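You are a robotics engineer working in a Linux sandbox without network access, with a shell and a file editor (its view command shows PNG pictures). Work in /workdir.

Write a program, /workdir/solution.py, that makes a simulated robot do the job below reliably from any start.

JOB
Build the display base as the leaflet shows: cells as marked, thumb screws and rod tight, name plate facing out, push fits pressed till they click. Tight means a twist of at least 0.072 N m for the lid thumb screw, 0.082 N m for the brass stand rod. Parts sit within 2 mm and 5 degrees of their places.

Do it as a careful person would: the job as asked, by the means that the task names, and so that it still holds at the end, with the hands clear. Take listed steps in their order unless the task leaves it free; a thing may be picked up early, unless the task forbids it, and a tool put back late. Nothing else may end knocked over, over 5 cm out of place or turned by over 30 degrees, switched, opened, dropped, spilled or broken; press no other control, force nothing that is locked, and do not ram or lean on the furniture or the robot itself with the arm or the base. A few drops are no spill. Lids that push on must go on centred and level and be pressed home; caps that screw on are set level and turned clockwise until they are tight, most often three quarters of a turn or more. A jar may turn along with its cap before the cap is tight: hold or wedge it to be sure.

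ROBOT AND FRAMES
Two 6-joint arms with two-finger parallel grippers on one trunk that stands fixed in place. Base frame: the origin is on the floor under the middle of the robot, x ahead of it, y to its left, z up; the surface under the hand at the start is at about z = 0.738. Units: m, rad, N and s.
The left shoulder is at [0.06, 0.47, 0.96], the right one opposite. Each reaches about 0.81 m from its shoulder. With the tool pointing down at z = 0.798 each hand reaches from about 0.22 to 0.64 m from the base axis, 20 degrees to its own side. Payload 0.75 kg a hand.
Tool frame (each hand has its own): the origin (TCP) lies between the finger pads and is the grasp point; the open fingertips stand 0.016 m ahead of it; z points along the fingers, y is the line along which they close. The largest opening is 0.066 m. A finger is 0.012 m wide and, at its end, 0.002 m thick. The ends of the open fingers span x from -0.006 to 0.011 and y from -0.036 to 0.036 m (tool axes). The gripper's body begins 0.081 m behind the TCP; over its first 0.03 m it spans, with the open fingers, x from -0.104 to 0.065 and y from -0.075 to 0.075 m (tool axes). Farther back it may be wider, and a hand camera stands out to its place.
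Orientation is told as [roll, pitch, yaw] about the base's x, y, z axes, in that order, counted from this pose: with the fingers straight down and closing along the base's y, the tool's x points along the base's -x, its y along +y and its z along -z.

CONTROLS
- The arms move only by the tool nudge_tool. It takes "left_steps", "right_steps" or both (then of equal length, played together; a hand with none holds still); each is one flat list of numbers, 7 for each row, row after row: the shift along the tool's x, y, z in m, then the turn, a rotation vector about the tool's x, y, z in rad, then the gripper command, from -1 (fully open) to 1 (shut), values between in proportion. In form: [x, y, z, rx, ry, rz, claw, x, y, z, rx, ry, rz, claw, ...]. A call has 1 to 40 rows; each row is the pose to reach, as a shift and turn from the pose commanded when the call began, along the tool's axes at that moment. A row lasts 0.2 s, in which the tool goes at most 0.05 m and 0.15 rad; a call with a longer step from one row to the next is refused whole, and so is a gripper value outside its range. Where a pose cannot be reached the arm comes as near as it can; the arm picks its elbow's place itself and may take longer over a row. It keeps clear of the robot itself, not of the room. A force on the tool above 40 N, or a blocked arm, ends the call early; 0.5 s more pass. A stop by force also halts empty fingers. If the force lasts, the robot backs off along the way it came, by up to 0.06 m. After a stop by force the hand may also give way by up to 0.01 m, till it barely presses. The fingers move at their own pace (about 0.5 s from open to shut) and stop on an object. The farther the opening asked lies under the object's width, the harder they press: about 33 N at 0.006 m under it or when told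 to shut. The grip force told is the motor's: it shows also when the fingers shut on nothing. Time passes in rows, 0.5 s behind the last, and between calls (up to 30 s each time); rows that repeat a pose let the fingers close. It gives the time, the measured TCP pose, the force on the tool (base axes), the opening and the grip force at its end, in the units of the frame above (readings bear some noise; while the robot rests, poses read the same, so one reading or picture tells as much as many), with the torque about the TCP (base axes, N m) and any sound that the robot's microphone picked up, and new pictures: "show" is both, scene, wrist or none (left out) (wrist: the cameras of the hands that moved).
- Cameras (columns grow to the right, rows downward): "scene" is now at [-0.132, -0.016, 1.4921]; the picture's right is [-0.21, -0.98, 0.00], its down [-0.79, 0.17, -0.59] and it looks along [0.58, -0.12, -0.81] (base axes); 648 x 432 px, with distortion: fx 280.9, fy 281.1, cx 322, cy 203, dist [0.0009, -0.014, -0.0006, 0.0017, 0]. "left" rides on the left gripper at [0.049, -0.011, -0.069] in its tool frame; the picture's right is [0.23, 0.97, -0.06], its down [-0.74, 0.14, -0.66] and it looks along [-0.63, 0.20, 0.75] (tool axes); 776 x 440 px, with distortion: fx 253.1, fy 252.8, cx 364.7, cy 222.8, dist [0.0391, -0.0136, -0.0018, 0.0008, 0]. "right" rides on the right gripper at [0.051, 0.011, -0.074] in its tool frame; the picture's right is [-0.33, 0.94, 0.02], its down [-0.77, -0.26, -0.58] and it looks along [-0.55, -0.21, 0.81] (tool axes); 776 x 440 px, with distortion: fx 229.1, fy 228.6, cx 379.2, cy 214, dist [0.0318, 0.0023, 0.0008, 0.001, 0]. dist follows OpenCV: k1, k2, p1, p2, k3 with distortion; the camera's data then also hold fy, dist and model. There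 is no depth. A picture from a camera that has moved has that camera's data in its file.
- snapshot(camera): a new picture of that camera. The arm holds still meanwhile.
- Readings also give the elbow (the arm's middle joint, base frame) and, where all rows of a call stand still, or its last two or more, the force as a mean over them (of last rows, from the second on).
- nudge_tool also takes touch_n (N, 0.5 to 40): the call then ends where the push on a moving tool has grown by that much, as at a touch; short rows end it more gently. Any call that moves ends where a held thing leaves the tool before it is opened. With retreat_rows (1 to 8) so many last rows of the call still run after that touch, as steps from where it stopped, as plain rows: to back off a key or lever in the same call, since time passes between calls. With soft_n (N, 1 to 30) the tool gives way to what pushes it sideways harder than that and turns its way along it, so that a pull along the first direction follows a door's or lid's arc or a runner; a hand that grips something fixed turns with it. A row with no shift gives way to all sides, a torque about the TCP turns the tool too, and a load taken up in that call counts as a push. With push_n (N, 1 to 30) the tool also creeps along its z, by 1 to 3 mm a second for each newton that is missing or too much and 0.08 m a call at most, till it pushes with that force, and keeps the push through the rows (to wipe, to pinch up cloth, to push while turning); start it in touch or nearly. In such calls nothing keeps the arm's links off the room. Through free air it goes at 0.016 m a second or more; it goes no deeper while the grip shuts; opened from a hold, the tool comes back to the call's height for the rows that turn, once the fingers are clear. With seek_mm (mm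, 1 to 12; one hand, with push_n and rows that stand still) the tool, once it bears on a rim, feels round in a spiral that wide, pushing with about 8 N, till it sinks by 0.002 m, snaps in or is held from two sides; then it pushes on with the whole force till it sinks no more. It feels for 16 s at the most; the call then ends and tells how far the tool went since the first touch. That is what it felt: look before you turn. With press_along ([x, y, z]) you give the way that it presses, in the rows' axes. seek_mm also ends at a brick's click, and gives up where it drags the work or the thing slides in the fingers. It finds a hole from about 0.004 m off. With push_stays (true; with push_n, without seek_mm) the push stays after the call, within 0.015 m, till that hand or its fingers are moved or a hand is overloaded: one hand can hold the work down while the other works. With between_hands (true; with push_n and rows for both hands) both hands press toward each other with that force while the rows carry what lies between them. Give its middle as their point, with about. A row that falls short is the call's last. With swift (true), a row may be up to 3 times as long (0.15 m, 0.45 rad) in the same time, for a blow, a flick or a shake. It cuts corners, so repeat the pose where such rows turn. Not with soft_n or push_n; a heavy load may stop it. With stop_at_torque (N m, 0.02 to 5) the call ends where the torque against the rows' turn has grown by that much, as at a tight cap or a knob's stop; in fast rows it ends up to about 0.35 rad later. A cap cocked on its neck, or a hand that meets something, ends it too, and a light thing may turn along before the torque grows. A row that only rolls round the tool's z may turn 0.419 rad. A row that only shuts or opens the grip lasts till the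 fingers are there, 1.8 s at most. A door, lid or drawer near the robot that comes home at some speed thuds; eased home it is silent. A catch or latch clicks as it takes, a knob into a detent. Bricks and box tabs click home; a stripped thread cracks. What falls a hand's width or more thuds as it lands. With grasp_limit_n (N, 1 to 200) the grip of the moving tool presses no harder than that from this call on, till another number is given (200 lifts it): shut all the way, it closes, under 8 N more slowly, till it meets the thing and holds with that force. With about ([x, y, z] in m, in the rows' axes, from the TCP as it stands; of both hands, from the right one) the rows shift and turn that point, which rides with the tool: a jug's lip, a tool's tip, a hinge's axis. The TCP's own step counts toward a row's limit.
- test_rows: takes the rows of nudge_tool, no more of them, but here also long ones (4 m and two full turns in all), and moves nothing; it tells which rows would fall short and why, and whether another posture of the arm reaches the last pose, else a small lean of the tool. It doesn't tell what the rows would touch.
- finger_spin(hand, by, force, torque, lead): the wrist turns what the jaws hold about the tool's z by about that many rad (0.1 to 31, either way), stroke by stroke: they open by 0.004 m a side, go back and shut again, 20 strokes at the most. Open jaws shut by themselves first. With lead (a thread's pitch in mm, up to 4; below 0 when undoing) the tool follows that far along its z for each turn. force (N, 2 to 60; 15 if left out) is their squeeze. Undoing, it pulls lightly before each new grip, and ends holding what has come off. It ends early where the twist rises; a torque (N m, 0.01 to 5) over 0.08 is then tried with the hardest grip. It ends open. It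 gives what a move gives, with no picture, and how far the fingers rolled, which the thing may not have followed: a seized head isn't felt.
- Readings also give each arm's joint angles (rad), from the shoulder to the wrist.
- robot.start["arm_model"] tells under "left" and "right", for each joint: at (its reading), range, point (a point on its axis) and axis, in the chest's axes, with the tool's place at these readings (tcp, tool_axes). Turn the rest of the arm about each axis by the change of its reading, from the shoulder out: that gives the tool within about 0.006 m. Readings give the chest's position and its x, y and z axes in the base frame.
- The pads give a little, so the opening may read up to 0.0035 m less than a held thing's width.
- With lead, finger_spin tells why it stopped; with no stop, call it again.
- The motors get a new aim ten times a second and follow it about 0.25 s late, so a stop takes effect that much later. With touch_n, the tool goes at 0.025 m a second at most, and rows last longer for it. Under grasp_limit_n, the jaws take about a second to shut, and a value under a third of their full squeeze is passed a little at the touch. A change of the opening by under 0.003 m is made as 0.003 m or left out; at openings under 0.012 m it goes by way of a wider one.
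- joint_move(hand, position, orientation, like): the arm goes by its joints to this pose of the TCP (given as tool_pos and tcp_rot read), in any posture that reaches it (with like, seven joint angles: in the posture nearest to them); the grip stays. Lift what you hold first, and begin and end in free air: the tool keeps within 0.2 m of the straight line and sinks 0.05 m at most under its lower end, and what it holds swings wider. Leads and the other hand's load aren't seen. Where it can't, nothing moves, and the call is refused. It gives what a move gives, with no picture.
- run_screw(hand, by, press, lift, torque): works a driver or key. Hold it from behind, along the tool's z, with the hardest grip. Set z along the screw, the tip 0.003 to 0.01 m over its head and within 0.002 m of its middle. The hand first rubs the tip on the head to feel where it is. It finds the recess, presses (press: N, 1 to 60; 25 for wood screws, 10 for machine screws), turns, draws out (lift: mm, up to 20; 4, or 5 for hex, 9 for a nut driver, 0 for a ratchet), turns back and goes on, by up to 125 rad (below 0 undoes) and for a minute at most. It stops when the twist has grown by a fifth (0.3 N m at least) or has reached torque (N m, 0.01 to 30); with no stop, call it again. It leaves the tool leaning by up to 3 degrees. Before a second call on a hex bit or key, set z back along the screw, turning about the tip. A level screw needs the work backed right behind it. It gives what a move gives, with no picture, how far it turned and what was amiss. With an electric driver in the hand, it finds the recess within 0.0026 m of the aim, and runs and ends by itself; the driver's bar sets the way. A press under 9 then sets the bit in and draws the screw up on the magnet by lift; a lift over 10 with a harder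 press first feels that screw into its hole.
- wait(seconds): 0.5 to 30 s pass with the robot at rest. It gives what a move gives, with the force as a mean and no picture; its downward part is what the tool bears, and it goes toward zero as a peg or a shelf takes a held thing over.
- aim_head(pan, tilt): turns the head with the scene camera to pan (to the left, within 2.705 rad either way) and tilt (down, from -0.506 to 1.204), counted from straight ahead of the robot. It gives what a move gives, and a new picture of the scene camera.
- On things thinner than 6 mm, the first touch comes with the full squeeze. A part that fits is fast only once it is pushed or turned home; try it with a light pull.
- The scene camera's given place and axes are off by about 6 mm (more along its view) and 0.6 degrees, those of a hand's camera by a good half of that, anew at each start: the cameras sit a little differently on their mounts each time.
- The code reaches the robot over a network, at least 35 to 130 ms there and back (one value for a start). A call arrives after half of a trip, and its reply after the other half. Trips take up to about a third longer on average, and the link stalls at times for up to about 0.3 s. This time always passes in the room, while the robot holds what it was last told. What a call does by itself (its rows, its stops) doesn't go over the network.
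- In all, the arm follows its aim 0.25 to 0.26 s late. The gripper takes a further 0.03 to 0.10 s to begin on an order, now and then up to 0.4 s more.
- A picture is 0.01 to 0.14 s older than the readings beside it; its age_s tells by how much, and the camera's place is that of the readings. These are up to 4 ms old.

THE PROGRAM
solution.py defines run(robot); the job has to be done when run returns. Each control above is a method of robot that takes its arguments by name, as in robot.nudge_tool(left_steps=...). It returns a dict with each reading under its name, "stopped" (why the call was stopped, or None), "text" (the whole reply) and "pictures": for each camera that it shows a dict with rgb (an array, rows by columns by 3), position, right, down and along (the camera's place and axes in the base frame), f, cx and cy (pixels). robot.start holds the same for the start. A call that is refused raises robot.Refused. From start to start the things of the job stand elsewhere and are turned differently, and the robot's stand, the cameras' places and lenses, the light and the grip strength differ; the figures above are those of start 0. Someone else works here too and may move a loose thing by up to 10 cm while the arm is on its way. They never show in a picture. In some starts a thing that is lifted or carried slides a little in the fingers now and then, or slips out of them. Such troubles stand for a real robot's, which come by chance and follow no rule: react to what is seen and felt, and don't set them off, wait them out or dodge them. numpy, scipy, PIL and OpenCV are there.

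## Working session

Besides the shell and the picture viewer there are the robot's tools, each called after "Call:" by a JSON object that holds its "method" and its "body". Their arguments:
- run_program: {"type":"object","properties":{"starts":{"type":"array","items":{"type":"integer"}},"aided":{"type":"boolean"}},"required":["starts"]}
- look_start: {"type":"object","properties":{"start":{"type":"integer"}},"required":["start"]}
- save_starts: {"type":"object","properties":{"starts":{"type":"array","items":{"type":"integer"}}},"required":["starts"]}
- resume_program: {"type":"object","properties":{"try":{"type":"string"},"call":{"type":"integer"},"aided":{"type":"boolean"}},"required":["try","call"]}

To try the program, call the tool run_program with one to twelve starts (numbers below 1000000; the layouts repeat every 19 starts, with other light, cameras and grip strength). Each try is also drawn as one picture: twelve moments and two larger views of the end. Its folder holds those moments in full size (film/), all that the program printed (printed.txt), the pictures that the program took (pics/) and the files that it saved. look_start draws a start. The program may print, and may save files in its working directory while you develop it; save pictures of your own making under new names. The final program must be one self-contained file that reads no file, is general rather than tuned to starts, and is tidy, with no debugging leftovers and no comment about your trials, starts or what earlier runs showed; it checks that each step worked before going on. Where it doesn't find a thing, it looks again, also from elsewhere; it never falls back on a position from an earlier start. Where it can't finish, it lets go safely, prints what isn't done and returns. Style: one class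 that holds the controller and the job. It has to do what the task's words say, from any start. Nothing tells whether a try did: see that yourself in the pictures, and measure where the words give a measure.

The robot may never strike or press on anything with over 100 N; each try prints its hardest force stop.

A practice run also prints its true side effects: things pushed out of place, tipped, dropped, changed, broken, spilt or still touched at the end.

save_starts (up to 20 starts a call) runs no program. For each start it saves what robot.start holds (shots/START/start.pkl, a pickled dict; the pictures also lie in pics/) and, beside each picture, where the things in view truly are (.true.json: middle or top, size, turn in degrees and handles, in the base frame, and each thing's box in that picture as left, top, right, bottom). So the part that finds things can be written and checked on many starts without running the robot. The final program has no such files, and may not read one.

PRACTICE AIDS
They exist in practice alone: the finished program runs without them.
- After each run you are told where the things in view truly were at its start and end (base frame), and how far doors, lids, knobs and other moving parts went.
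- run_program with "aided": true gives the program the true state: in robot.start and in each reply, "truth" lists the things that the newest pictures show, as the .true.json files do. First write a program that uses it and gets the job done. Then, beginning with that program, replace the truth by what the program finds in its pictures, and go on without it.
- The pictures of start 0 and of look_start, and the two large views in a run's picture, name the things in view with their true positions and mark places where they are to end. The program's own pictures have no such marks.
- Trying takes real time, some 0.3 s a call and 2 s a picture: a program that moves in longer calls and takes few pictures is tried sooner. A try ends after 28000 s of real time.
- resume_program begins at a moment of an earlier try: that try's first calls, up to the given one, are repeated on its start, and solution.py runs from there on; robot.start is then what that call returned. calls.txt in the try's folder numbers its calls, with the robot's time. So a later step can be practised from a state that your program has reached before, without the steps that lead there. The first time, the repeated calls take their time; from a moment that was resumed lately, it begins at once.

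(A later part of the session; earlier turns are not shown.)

View /workdir/tmp/a.png

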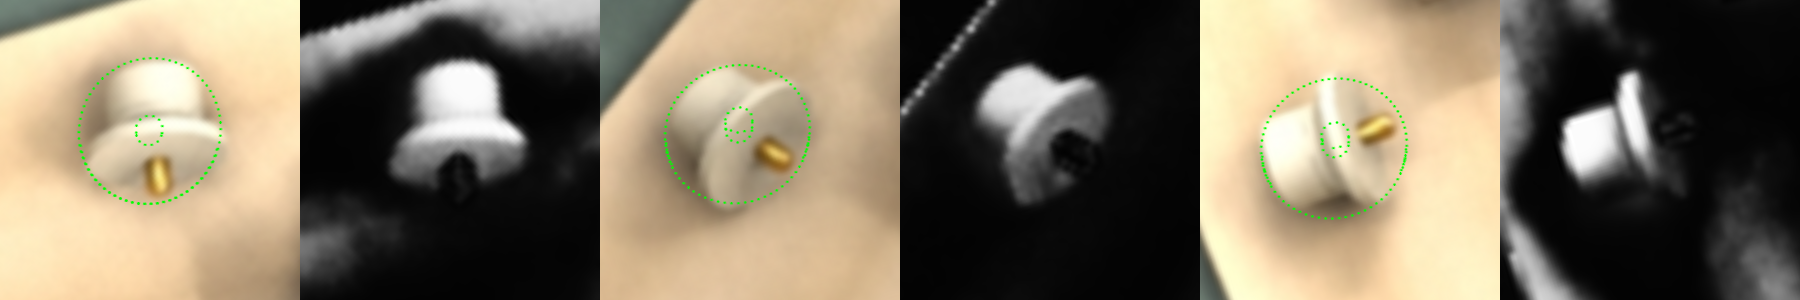

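```bash
cd /workdir && wc -l src/*.py && cat src/a_geom.py src/b_solid.py src/c_models.py
```

```text
   154 src/a_geom.py
   168 src/b_solid.py
   191 src/c_models.py
   182 src/d_vision.py
   211 src/e_find.py
   248 src/m_motion.py
   255 src/n_look.py
   127 src/o_plan.py
   127 src/p_handle.py
   216 src/q_seat.py
    87 src/r_screw.py
   158 src/s_job.py
  2124 total
"""Builds the display base with two soft arms, guided by their hand cameras.

Every thing has a small solid model. Fitting its edges to a picture tells where the
hand truly is, where a loose part lies and how a held part sits in the fingers.
"""
import copy
import itertools
import math
import re
from types import SimpleNamespace as Record

import cv2
import numpy as np
from scipy import ndimage
from scipy.linalg import block_diag
from scipy.spatial import ConvexHull
from scipy.spatial.transform import Rotation

MM = 0.001
DEG = math.pi / 180
UP = np.array([0.0, 0.0, 1.0])


# ---------------------------------------------------------------- poses

def rx(a):
    c, s = math.cos(a), math.sin(a)
    return np.array([[1, 0, 0], [0, c, -s], [0, s, c]])


def ry(a):
    c, s = math.cos(a), math.sin(a)
    return np.array([[c, 0, s], [0, 1, 0], [-s, 0, c]])


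def rz(a):
    c, s = math.cos(a), math.sin(a)
    return np.array([[c, -s, 0], [s, c, 0], [0, 0, 1]])


def turn(vector):
    return cv2.Rodrigues(np.array(vector, float))[0]


def turn_vector(R):
    return Rotation.from_matrix(R[:3, :3]).as_rotvec()


def norm(v):
    return np.linalg.norm(v, axis=-1)


def unit(v):
    return v / (norm(v)[..., None] + 1e-12)


def turn_onto(a, b):
    """The shortest turn that takes the unit vector a onto b."""
    axis = np.cross(a, b)
    return turn(unit(axis) * math.atan2(norm(axis), a @ b))


def wrap(angle):
    return (angle + math.pi) % (2 * math.pi) - math.pi


def pose(R=None, p=(0, 0, 0)):
    T = np.eye(4)
    T[:3, 3] = p
    if R is not None:
        T[:3, :3] = R[:3, :3]
    return T


def inv(T):
    return pose(T[:3, :3].T, -T[:3, :3].T @ T[:3, 3])


def apply(T, points):
    return np.asarray(points) @ T[:3, :3].T + T[:3, 3]


def shifted(T, shift):
    return pose(T, T[:3, 3] + shift)


def stepped(T, step):
    """T shifted, and turned about its own origin, both in the outer frame's axes."""
    return pose(turn(step[3:6]) @ T[:3, :3], T[:3, 3] + step[:3])


def step_between(A, B):
    return np.r_[B[:3, 3] - A[:3, 3], turn_vector(B[:3, :3] @ A[:3, :3].T)]


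# ---------------------------------------------------------------- arms

HANDS = ("left", "right")
POINTING_DOWN = np.diag([-1.0, 1.0, -1.0])
SHOULDER = {"left": np.array([0.06, 0.47, 0.96]), "right": np.array([0.06, -0.47, 0.96])}
UPPER_ARM = np.array([0.05955, 0.0, 0.3])
FOREARM = 0.3
WRIST_TO_TCP = 0.1998
JOINT_LOW = np.array([-3.0, -1.7, 0.42, -2.6, 0.2, -3.03])
JOINT_HIGH = np.array([3.0, 1.2, 2.9, 2.6, 2.15, 3.03])


def arm_frames(hand, q):
    """The tool's pose and the arm's Jacobian at the joint angles q."""
    waist = rz(q[0])
    upper = waist @ ry(q[1])
    fore = upper @ ry(q[2])
    rolled = fore @ rz(q[3])
    R = rolled @ ry(q[4]) @ rz(q[5])
    elbow = SHOULDER[hand] + upper @ UPPER_ARM
    wrist = elbow + FOREARM * fore[:, 2]
    tcp = wrist + WRIST_TO_TCP * R[:, 2]
    axes = np.array([UP, waist[:, 1], waist[:, 1], fore[:, 2], rolled[:, 1], R[:, 2]])
    points = np.array([SHOULDER[hand], SHOULDER[hand], elbow, wrist, wrist, wrist])
    return pose(R, tcp), np.c_[np.cross(axes, tcp - points), axes].T


def forward(hand, q):
    return arm_frames(hand, q)[0]


def joints_for(hand, T):
    """The joint angles (elbow up) for a pose of the tool; beyond its length the arm is stretched out."""
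    x, y, z = T[:3, 3] - WRIST_TO_TCP * T[:3, 2] - SHOULDER[hand]
    upper, kink = math.hypot(*UPPER_ARM), math.atan2(UPPER_ARM[0], UPPER_ARM[2])
    cosine = (x * x + y * y + z * z - upper ** 2 - FOREARM ** 2) / (2 * upper * FOREARM)
    bend, waist = math.acos(min(1.0, max(-1.0, cosine))), math.atan2(y, x)
    lean = math.atan2(math.hypot(x, y), z) - math.atan2(FOREARM * math.sin(bend), upper + FOREARM * cosine)
    W = (rz(waist) @ ry(lean + bend)).T @ T[:3, :3]
    return np.array([waist, lean - kink, bend + kink, math.atan2(W[1, 2], W[0, 2]),
                     math.acos(min(1.0, W[2, 2])), math.atan2(W[2, 1], -W[2, 0])])


def weight_torques(q):
    """About what the arm's own weight asks of each joint (N m)."""
    fore = q[1] + q[2]
    along, across = math.cos(q[4]), math.sin(q[4])
    hand = 0.47 * (math.sin(fore) * along + math.cos(fore) * math.cos(q[3]) * across)
    elbow = 3.73 * math.sin(fore) + hand
    return np.array([0, 6.14 * math.sin(q[1]) + 1.05 * math.cos(q[1]) + elbow, elbow,
                     -0.47 * math.sin(fore) * math.sin(q[3]) * across,
                     0.47 * (math.sin(fore) * math.cos(q[3]) * along + math.cos(fore) * across), 0])


def read_pose(reply, hand):
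    roll, pitch, yaw = reply[hand + "_tcp_rot"]
    return pose(rz(yaw) @ ry(pitch) @ rx(roll) @ POINTING_DOWN, reply[hand + "_tool_pos"])


# ---------------------------------------------------------------- solid models

# Rough colours beside the mat's, and by how much (in log) their brightness and their hue vary.
COLOURS = {
    "unknown": (120, 110, 95, 0.8, 0.3), "steel": (126, 120, 106, 0.5, 0.1), "chrome": (155, 135, 100, 0.2, 0.05),
    "mat": (215, 185, 135, 0.2, 0.035), "pine": (185, 150, 108, 0.33, 0.06), "beech": (180, 128, 82, 0.33, 0.06),
    "walnut": (108, 80, 60, 0.18, 0.05), "table": (94, 108, 88, 0.25, 0.05), "black": (40, 36, 31, 0.33, 0.08),
    "finger": (30, 29, 27, 0.3, 0.08), "holder": (62, 58, 54, 0.3, 0.1), "brass": (155, 108, 35, 0.45, 0.16),
    "copper": (172, 95, 36, 0.33, 0.16), "blue": (54, 68, 112, 0.23, 0.09), "green": (46, 97, 56, 0.16, 0.13),
    "red": (160, 50, 42, 0.3, 0.16), "white": (237, 233, 202, 0.13, 0.05), "grey": (222, 215, 194, 0.22, 0.055),
}
STUFF = {name: number for number, name in enumerate(COLOURS)}
TINTS = np.log(np.array(list(COLOURS.values()))[:, :3] + 12)
VARIETY = np.array(list(COLOURS.values()))[:, [3, 4, 4]] * (1, 0.85, 1.2)
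CUBE_FACES = ((0, 1, 3, 2), (4, 5, 7, 6), (0, 1, 5, 4), (2, 3, 7, 6), (0, 2, 6, 4), (1, 3, 7, 5))
CUBE_EDGES = [(a, a | bit) for a in range(8) for bit in (1, 2, 4) if not a & bit]


def block(stuff, xs, ys, zs, sharp=True):
    """A cuboid between the given bounds (mm). Only sharp shapes lend their edges to a fit."""
    return Record(stuff=stuff, sharp=sharp, drum=None,
                  corners=np.array(list(itertools.product(sorted(xs), sorted(ys), sorted(zs))), float))


def drum(stuff, x, y, radius, zs, sharp=True):
    """An upright cylinder (mm)."""
    shape = block(stuff, span(x, 2 * radius), span(y, 2 * radius), zs, sharp)
    shape.drum = (x, y, radius, *zs)
    return shape


def span(middle, size):
    return middle - size / 2, middle + size / 2


def paint(z, layer=1):
    """The bounds of a mark on a face at the height z."""
    return z, z + 0.02 * layer


def wire_frame(shape):
    """Points along the edges of a shape (mm), a few mm apart."""
    if shape.drum:
        x, y, radius, low, high = shape.drum
        angle = np.linspace(0, 2 * math.pi, int(2 * radius) + 3, endpoint=False)
        return np.concatenate([np.c_[x + radius * np.cos(angle), y + radius * np.sin(angle), np.full(len(angle), z)]
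                               for z in np.linspace(low, high, int((high - low) / 5) + 2)])
    return np.concatenate([np.linspace(a, b, int(norm(a - b) / 3) + 2 if norm(a - b) < 250 else 2)
                           for a, b in shape.corners[np.array(CUBE_EDGES)]])


def solid(shapes, scale):
    """Turns shapes into arrays (m) for casting rays, drawing edges and measuring gaps."""
    shapes = sorted(shapes, key=lambda shape: shape.drum is not None)
    corners = np.array([shape.corners for shape in shapes]) * scale * MM
    middles = corners.mean(1)
    blocks = sum(shape.drum is None for shape in shapes)
    quads = corners[:blocks][:, np.array(CUBE_FACES)]
    normals = unit(np.cross(quads[:, :, 2] - quads[:, :, 0], quads[:, :, 3] - quads[:, :, 1]) * 1e6)
    normals *= np.sign(((quads.mean(2) - middles[:blocks, None]) * normals).sum(-1))[..., None]
    sharp = np.array([shape.sharp for shape in shapes])
    owners = np.flatnonzero(sharp[:blocks])
    lines = corners[owners][:, np.array(CUBE_EDGES)].reshape(-1, 2, 3)
    owners = np.repeat(owners, len(CUBE_EDGES))
    flat = np.ptp(corners[:, :, 2], axis=1) < 0.2 * MM
    drawn = ~flat[owners] | (lines[:, :, 2].min(1) > middles[owners, 2])
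    frame = np.concatenate([wire_frame(shape) for shape, mark in zip(shapes, flat) if not mark]) * scale * MM
    low, high = corners.min((0, 1)), corners.max((0, 1))
    return Record(stuff=np.array([STUFF[shape.stuff] for shape in shapes]), sharp=sharp, flat=flat, blocks=blocks,
                  unit=scale * MM, frame=frame, low=low, high=high, middle=(low + high) / 2,
                  corners=corners, middles=middles, radii=norm(corners - middles[:, None]).max(1),
                  normals=normals, offsets=(quads.mean(2) * normals).sum(-1), lines=lines[drawn], owners=owners[drawn],
                  drums=np.array([shape.drum for shape in shapes[blocks:]]).reshape(-1, 5) * scale * MM)


def distances(model, points):
    """About how far points (in the model's frame) lie outside of it."""
    depth = (points @ model.normals.reshape(-1, 3).T).reshape(len(points), model.blocks, 6) - model.offsets
    x, y, radius, low, high = model.drums.T
    round_ones = np.maximum(np.hypot(points[:, :1] - x, points[:, 1:2] - y) - radius,
                            np.maximum(low - points[:, 2:], points[:, 2:] - high))
    return np.c_[depth.max(2), round_ones].min(1)


def gap_between(movers, things, limit):
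    """The least distance, up to limit, between two lists of (model, pose) pairs."""
    gap = limit
    for (mover, A), (model, B) in itertools.product(movers, things):
        T = inv(B) @ A
        tips = apply(T, mover.frame if len(mover.drums) else mover.corners.reshape(-1, 3))
        if (tips.min(0) > model.high + gap).any() or (tips.max(0) < model.low - gap).any():
            continue
        for body, points in ((model, tips), (mover, apply(inv(T), model.frame))):
            points = points[((points > body.low - gap) & (points < body.high + gap)).all(1)]
            gap = distances(body, points).min(initial=gap)
    return gap


def cast_one(model, origin, rays):
    """Where rays from one point enter the shapes of a model: ray, distance, shape and face of each hit."""
    to_middle = model.middles - origin
    along = rays @ to_middle.T
    ray, shape = np.nonzero(((to_middle ** 2).sum(1) - along ** 2 < model.radii ** 2) & (along > -model.radii))
    enter, leave, face = np.zeros(len(ray)), np.zeros(len(ray)), np.zeros(len(ray), int)
    boxy = shape < model.blocks
    if boxy.any():
        slope = np.einsum("nfk,nk->nf", model.normals[shape[boxy]], rays[ray[boxy]]) + 1e-15
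        reach = (model.offsets - model.normals @ origin)[shape[boxy]] / slope
        entering = np.where(slope < 0, reach, -np.inf)
        enter[boxy], face[boxy] = entering.max(1), entering.argmax(1)
        leave[boxy] = np.where(slope > 0, reach, np.inf).min(1)
    if not boxy.all():
        drums, d = model.drums[shape[~boxy] - model.blocks], rays[ray[~boxy]] + 1e-15
        off = origin[:2] - drums[:, :2]
        a, b = (d[:, :2] ** 2).sum(1), (d[:, :2] * off).sum(1)
        square = b * b - a * ((off ** 2).sum(1) - drums[:, 2] ** 2)
        root = np.sign(square) * np.sqrt(abs(square))
        ends = (drums[:, 3:] - origin[2]) / d[:, 2:]
        enter[~boxy] = np.maximum((-b - root) / a, ends.min(1))
        leave[~boxy] = np.minimum((-b + root) / a, ends.max(1))
        face[~boxy] = np.where((-b - root) / a > ends.min(1), 6, 4 + ends.argmin(1))
    hit = (enter < leave) & (enter > 0)
    return ray[hit], enter[hit], shape[hit], face[hit]


def cast(things, origin, rays):
    """The nearest hit of each ray among (model, pose) pairs: distance, stuff, face, thing and shape."""
    depth = np.full(len(rays), 9.0)
    (stuff, face), (thing, piece) = np.zeros((2, len(rays)), int), np.full((2, len(rays)), -1)
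    for number, (model, T) in enumerate(things):
        ray, far, shape, side = cast_one(model, apply(inv(T), origin), rays @ T[:3, :3])
        order = np.argsort(-far)
        order = order[far[order] < depth[ray[order]]]
        ray, shape = ray[order], shape[order]
        depth[ray], stuff[ray], face[ray], thing[ray], piece[ray] = far[order], model.stuff[shape], side[order], number, shape
    return depth, stuff, face, thing, piece


def outline(model, eye, pitch):
    """Points on a model's edges as seen from eye, about pitch (rad) apart, with their tangents and shapes."""
    lines, owners = [model.lines], [model.owners]
    points, tangents, shapes = [], [], []
    for shape, (x, y, radius, low, high) in enumerate(model.drums, model.blocks):
        if not model.sharp[shape]:
            continue
        count = int(np.clip(2 * math.pi * radius / (pitch * norm(model.middles[shape] - eye)), 6, 80))
        angle = np.arange(count) * 2 * math.pi / count
        out = np.c_[np.cos(angle), np.sin(angle), np.zeros(count)]
        for z in (high,) if model.flat[shape] else (low, high):
            points.append(radius * out + (x, y, z))
            tangents.append(out[:, [1, 0, 2]] * (-1, 1, 0))
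            shapes.append(np.full(count, shape))
        away = math.hypot(eye[0] - x, eye[1] - y)
        if away > radius and not model.flat[shape]:
            for side in (-1, 1):
                a = math.atan2(eye[1] - y, eye[0] - x) + side * math.acos(radius / away)
                lines.append([[(x + radius * math.cos(a), y + radius * math.sin(a), z) for z in (low, high)]])
                owners.append([shape])
    lines, owners = np.concatenate(lines), np.concatenate(owners)
    ways = lines[:, 1] - lines[:, 0]
    seen = norm(unit(lines[:, 1] - eye) - unit(lines[:, 0] - eye))
    counts = np.minimum(np.round(seen / pitch), 60).astype(int)
    line = np.repeat(np.arange(len(lines)), counts)
    part = (np.arange(len(line)) - (np.cumsum(counts) - counts)[line] + 0.5) / counts[line]
    points.append(lines[line, 0] + part[:, None] * ways[line])
    return np.concatenate(points), np.concatenate(tangents + [unit(ways)[line]]), np.concatenate(shapes + [owners[line]])


# ---------------------------------------------------------------- the kit, in mm before its scale
# The kit's frame: origin under the box's middle, x to the right, y away from the robot, z up.

BAYS = (-28, 0, 28)
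TABLE_LEVEL = -9
RACK_HOLES = ((150, -106.3), (150, -58.1))
ROD_STAND = (-345.1, 48.8)


def finger_shapes(side):
    """One finger in the tool's axes, with the inner edge of its tip at y = 0."""
    cuts = [(15.2, -0.9, 8.5, 0, 2), (-40.8, -22.3, 21.2, 5.6, 22), (-54, -27, 30, 7, 27), (-86, -21, 25, 10, 27)]
    shapes = []
    for front, back in zip(cuts, cuts[1:]):
        shape = block("finger", (0, 1), (0, 1), (0, 1), sharp=not shapes)
        shape.corners = np.array([(cut[1 + i], side * cut[3 + j], cut[0])
                                  for i in (0, 1) for j in (0, 1) for cut in (back, front)], float)
        shapes.append(shape)
    return shapes


FINGERS = {side: solid(finger_shapes(side), 1) for side in (-1, 1)}
HAND_BODY = solid([block("finger", (-24, 24), (-75, 75), (-100, -73)), block("finger", (38, 70), (-40, 40), (-100, -64)),
                   block("finger", (-104, 45), (-30, 30), (-140, -92)), block("finger", (-35, 35), (-35, 35), (-230, -100))], 1)
TIP = np.array([3.8, 0, 16.2]) * MM


def fingers_at(T, width):
    return [(model, T @ pose(p=(0, side * width / 2, 0))) for side, model in FINGERS.items()]


def hand_at(T, width):
    """All of a hand that can touch; the pads stand a millimetre beyond the fingers that are seen."""
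    return fingers_at(T @ pose(p=MM * UP), width) + [(HAND_BODY, T)]


def slotted(stuff, x, y, length, width, zs):
    """A block with a slot for the name plate."""
    return [block("black", span(x, 63), span(y, 3.8), paint(zs[1])),
            *(block(stuff, span(x, length), (y + k * 1.9, y + k * width / 2), zs) for k in (-1, 1)),
            *(block(stuff, (x + k * 31.5, x + k * length / 2), span(y, 3.8), zs) for k in (-1, 1))]


def box_shapes():
    shapes = [block("pine", (-95, 95), (-60, 60), (0, 8), sharp=False),
              block("brass", (-7, 7), (-7, 7), (8, 29)), drum("black", 0, 0, 3, paint(29)),
              block("holder", (-71, -13), (-42, 42), (8, 12))]
    for k in (-1, 1):
        shapes += [block("pine", (-95, 95), (55 * k, 60 * k), (0, 34)),
                   block("pine", (90 * k, 95 * k), (-55, 55), (0, 34)),
                   block("pine", (74 * k, 90 * k), (-8, 8), (8, 29)), drum("black", 82 * k, 0, 2.45, paint(29)),
                   block("pine", (80 * k, 90 * k), (45, 55), (8, 29)),
                   block("pine", (80 * k, 90 * k), (-55, -45), (8, 29)),
                   drum("white", 41 - 19 * k, 32 * k, 3, (8, 14)),
                   drum("grey", 41 + 19 * k, 32 * k, 4.5, (8, 14)),
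                   drum("grey", 41 + 19 * k, 32 * k, 2, (14, 20), sharp=False)]
    for y in BAYS:
        shapes += [block("unknown", (-16.2, -13.2), span(y, 12), (12, 20.7)),
                   block("unknown", (-70.8, -67.8), span(y, 12), (12, 20.7)),
                   block("holder", (-45, -39), span(y - 8.7, 2.4), (12, 17), sharp=False),
                   block("holder", (-45, -39), span(y + 8.7, 2.4), (12, 17), sharp=False)]
    return shapes


def mat_shapes():
    shapes = [block("mat", (-400, 400), (-170, 130), (TABLE_LEVEL, 0)),
              block("table", (-600, 600), (-220, 400), (-60, TABLE_LEVEL), sharp=False),
              block("beech", (138, 162), (-120.3, -44.1), (0, 14)),
              *slotted("beech", 245, -120, 72, 12, (0, 8.3)),
              block("beech", span(ROD_STAND[0], 30), span(ROD_STAND[1], 30), (0, 26.7))]
    shapes += [drum("black", x, y, 2.65, paint(14)) for x, y in RACK_HOLES]
    shapes += [block("beech", (-210, -181.3), span(y + k * 7.2, 3.8), (0, 2.4)) for y in (-23.3, -69.2, -115) for k in (-1, 1)]
    shapes += [block("beech", (-320.4, -280.6), span(y, 6), (0, 8)) for y in (-102, -48.3)]
    return shapes


PART_SHAPES = {
    "cell": [drum("blue", 0, 0, 6.93, (-24.5, 9.8)), drum("copper", 0, 0, 6.93, (9.8, 23.6)),
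             drum("steel", 0, 0, 2.5, (23.8, 25), sharp=False)],
    "board": [block("green", (-26, 26), (-38, 38), (0, 2)),
              drum("unknown", -19, -32, 2.3, paint(2)), drum("unknown", 19, 32, 2.1, paint(2)),
              block("steel", (-3.9, 13.9), (-24.9, -7.1), (2, 12)), drum("steel", 5, -16, 2.6, (12, 32)),
              block("black", (-15, 9), (12, 24), (2, 3.3)), block("brass", (-10, 4), (17, 19), (3.3, 8.9)),
              block("black", (14, 22), (-2, 8), (2, 3.4)), drum("black", -17, -10, 2.9, (2, 8.6))],
    "flasher": [block("red", (-13, 13), (-7, 7), (0, 9.9)), block("black", (-6, 6), (-3, 3), (9.9, 10.6))],
    "lid": [block("walnut", (-89.6, 89.6), (-54.6, 54.6), (0, 5)),
            drum("brass", 0, 0, 12.9, (5, 17.9)), drum("black", 0, 0, 3.1, paint(17.9)),
            drum("black", -52, 32, 3.6, (5, 13)), drum("black", 52, 32, 3.6, (5, 13)),
            drum("unknown", -82, 0, 2.5, paint(5)), drum("unknown", 82, 0, 2.5, paint(5)),
            drum("unknown", 46, -16, 4, paint(5)),
            *slotted("walnut", -37, -40, 70, 10, (5, 13))],
    "screw": [drum("brass", 0, 0, 2.4, (0, 12)), drum("brass", 0, 0, 5, (12, 16)), drum("brass", 0, 0, 8, (16, 23.5)),
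              drum("brass", 0, 0, 7, (23.5, 24))],
    "lamp": [drum("chrome", 0, 0, 9, (0, 17), sharp=False), drum("steel", 0, 0, 9, paint(17)),
             drum("white", 0, 0, 6.6, (17, 18), sharp=False), drum("white", 0, 0, 4.5, (18, 20), sharp=False)],
    "cap": [drum("black", 0, 0, 10, (0, 14)), drum("grey", 0, 0, 7.1, (14, 15.2))],
    "plate": [block("brass", (-31, 31), (-1.5, 1.5), (0, 24))],
    "rod": [drum("brass", 0, 0, 2.5, (0, 24.6)), drum("brass", 0, 0, 5.9, (24.6, 124.5)),
            drum("brass", 0, 0, 3.6, (124.5, 133.6))],
    "mount": [drum("grey", 0, 0, 10.3, (0, 16)), drum("grey", 0, 0, 16, (16, 19)), drum("brass", 0, 0, 2.9, (19, 26.5))],
}
COUNTS = {**dict.fromkeys(PART_SHAPES, 1), "cell": 3, "screw": 2, "lamp": 2}
# By which colours a loose part is first noticed, and at which heights they show.
MAIN_COLOURS = {"lid": (["walnut"], (5, 12)), "board": (["green"], (3, 11)), "mount": (["grey"], (12, 19)),
                "rod": (["brass"], (6, 50, 80)), "cell": (["blue", "copper"], (7, 14)), "flasher": (["red"], (6, 13)),
                "cap": (["black", "grey"], (5, 13)), "lamp": (["white"], (10, 17, 22)), "screw": (["brass"], (8, 15)),
                "plate": (["brass"], (3, 10, 18))}
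# In how many turns about its z axis a part looks and fits the same.
ROUND = 24
SYMMETRY = {**dict.fromkeys(PART_SHAPES, ROUND), "board": 1, "flasher": 2, "lid": 1, "plate": 1}
# Where a part is gripped: the point, the closing directions about z (degrees), its width, how far the tips pass it.
GRIPS = {
    "cell": [((0, 0, z), (0,), 14, (4.5, 3)) for z in (-11, 11, 0)],
    "board": [((5, -16, 7), (0, 90, 180, 270), 17.8, (3.5, 2, 0.5))],
    "flasher": [((0, 0, 5), (0,), 14, (3.5, 2, 0.5)), ((0, 0, 5), (90,), 26, (3.5, 2, 0.5))],
    "lid": [((0, 0, 11.5), range(0, 360, 15), 25.8, (5, 3, 1.5))],
    "screw": [((0, 0, 20), (0,), 15.8, (5, 3.5))],
    "lamp": [((0, 0, 10), (0,), 18, (6, 3.5))],
    "cap": [((0, 0, 8), (0,), 20, (5, 3))],
    "plate": [*(((x, 0, 18), (0, 180), 3, (6.5, 4)) for x in (0, -14, 14)), ((0, 0, 16), (90, 270), 62, (-2.5, -3.5, -4.5))],
    "rod": [((0, 0, z), (0,), 11.8, (9, 3.5)) for z in (50, 65, 85, 110)],
    "mount": [((0, 0, 17.5), (0,), 32, (6, 3.5))],
}
# Further grips, only good for getting a part out of a cramped place.
SPARE_GRIPS = {
    "cell": [((0, 0, z), (0,), 14, (3, 1.5)) for z in (-5, 5, -17, 17, -22, 21)],
    "board": [((5, -16, 22), range(0, 360, 30), 5.2, (6, 2))],
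    "flasher": [((x, 0, 6), (0,), 14, (3, 1, -0.5)) for x in (0, -6, 6, -11, 11)],
    "screw": [((0, 0, z), (0,), width, (3, 1.5)) for z, width in ((17, 15.8), (23, 15.8), (4, 4.6))],
    "lamp": [((0, 0, 13), (0,), 18, (3, 1))],
    "cap": [((0, 0, 11), (0,), 20, (3, 1))],
    "plate": [((x, 0, 18), (0, 180), 3, (4, 0)) for x in (-26, 26)],
    "rod": [((0, 0, z), (0,), 11.8, (4, 2)) for z in (45, 70)],
    "mount": [((0, 0, 23), (0,), 5.8, (3, 1.5)), ((0, 0, 7), (0,), 20.6, (4, 2))],
}
# Where the fingertips press a part home, in the same form.
PRESSES = {
    "cell": [((-6.9, 0, 0), (0,), 4, (0,))],
    "board": [((5, -16, 32), range(0, 360, 30), 0, (0,))],
    "flasher": [((0, 0, 10.6), range(0, 180, 30), 0, (0,))],
    "lamp": [((0, 0, 17), (0,), 13.5, (0,))],
    "cap": [((0, 0, 15.2), (0,), 4, (0,))],
    "mount": [((0, 0, 19), (0,), 12, (0,))],
}
# Between which pitches of the hand (degrees) its camera hardly sees where a part's tip is, and how much that weighs.
BLIND_PITCHES = {"screw": (0, 65, 1.5), "rod": (5, 180, 0.8)}
# At which heights a threaded part can be turned, its width there and the most turns that it may take.
THREADS = {"screw": Record(heights=(21.5,), width=15.8, turns=9), "rod": Record(heights=(108, 85, 62), width=11.8, turns=14)}
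# How a part goes in: how far above its place it first touches, below which height it has found its way,
# and how hard it is pressed while it is still held (N).
FITS = {kind: Record(rim=rim * MM, inside=inside * MM, force=force) for kind, rim, inside, force in (
    ("cell", 8.7, 6.5, 9), ("board", 6, 3.5, 27), ("flasher", 5.5, 2, 27), ("lid", 16.5, 2, 6), ("screw", 12.3, 9, 0),
    ("lamp", 7.9, 6.3, 11), ("cap", 10, 7, 13), ("plate", 7.7, 2.5, 11), ("rod", 24, 14, 0), ("mount", 8.8, 6.3, 15))}
# How a close fit is dragged in: the height at which its lower edge touches, how far it leans (degrees),
# from where to where it is dragged, and in which of its own directions that can be done.
DRAGS = {kind: Record(level=level * MM, lean=lean * DEG, start=start * MM, end=end * MM, ways=unit(np.array(ways)))
         for kind, level, lean, start, end, ways in (
    ("lid", 8.3, 2, -1.5, 5, ((3, 5), (-3, 5), (3, -5), (-3, -5))),
    ("screw", 12.5, 8, -2.5, 1, ((-1, 0), (1, 0), (-1, 0), (0, 1), (0, -1))),
    ("plate", 10.2, 4, -2, 3, ((1, 0), (-1, 0))),
    ("rod", 24.6, 8, -2.5, 1, ((1, 0), (0, 1), (1, 0), (0, -1), (-1, 0))))}
# The leaflet's steps: the part, what it goes on and its place there.
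STEPS = [Record(kind=kind, support=support, place=place) for kind, support, place in (
    *(("cell", "box", pose(ry(math.pi / 2), (-42, y, 19))) for y in BAYS),
    ("board", "box", pose(p=(41, 0, 14))),
    ("flasher", "board", pose(p=(-3, 18, 3.3))),
    ("lid", "box", pose(p=(0, 0, 29))),
    *(("screw", "lid", pose(p=(x, 0, -7.5))) for x in (82, -82)),
    *(("lamp", "lid", pose(p=(x, 32, 5))) for x in (-52, 52)),
    ("cap", "board", pose(p=(5, -16, 22))),
    ("plate", "lid", pose(p=(-37, -40, 5))),
    ("rod", "lid", pose(p=(0, 0, -6.7))),
    ("mount", "rod", pose(p=(0, 0, 124.5))))]
ROD_IN_STAND = Record(kind="rod", support="mat", place=pose(p=(*ROD_STAND, 2.4)))
# The turns that lay a part on the faces on which it may be found, the usual one first, and on which it can be put down.
UPRIGHT, ON_SIDE, ON_HEAD = np.eye(3), ry(math.pi / 2), ry(math.pi)
FACES = {"cell": [ON_SIDE], "board": [UPRIGHT], "lid": [UPRIGHT], "rod": [UPRIGHT, ON_SIDE],
         "flasher": [UPRIGHT, rx(math.pi / 2), ON_HEAD], "plate": [UPRIGHT, rx(-math.pi / 2), rx(math.pi / 2)],
         "screw": [ON_SIDE, ry(70 * DEG), ON_HEAD, UPRIGHT], "lamp": [UPRIGHT, ON_SIDE],
         "cap": [UPRIGHT, ON_SIDE, ON_HEAD], "mount": [UPRIGHT, ry(70 * DEG), ry(150 * DEG)]}
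RESTS = {**FACES, "screw": FACES["screw"][1:3], "rod": [ON_SIDE]}


def rest_poses(kind, model, face, turns):
    """The poses of a part that rests on one face on the level 0, with its middle over the origin."""
    upright = abs(face[2, 2]) > 0.99
    T = pose(face, -face @ model.middle)
    T = shifted(T, -apply(T, model.frame)[:, 2].min() * UP)
    return [pose(rz(2 * math.pi * k / turns)) @ T for k in range(max(turns // SYMMETRY[kind], 1) if upright else turns)]
```

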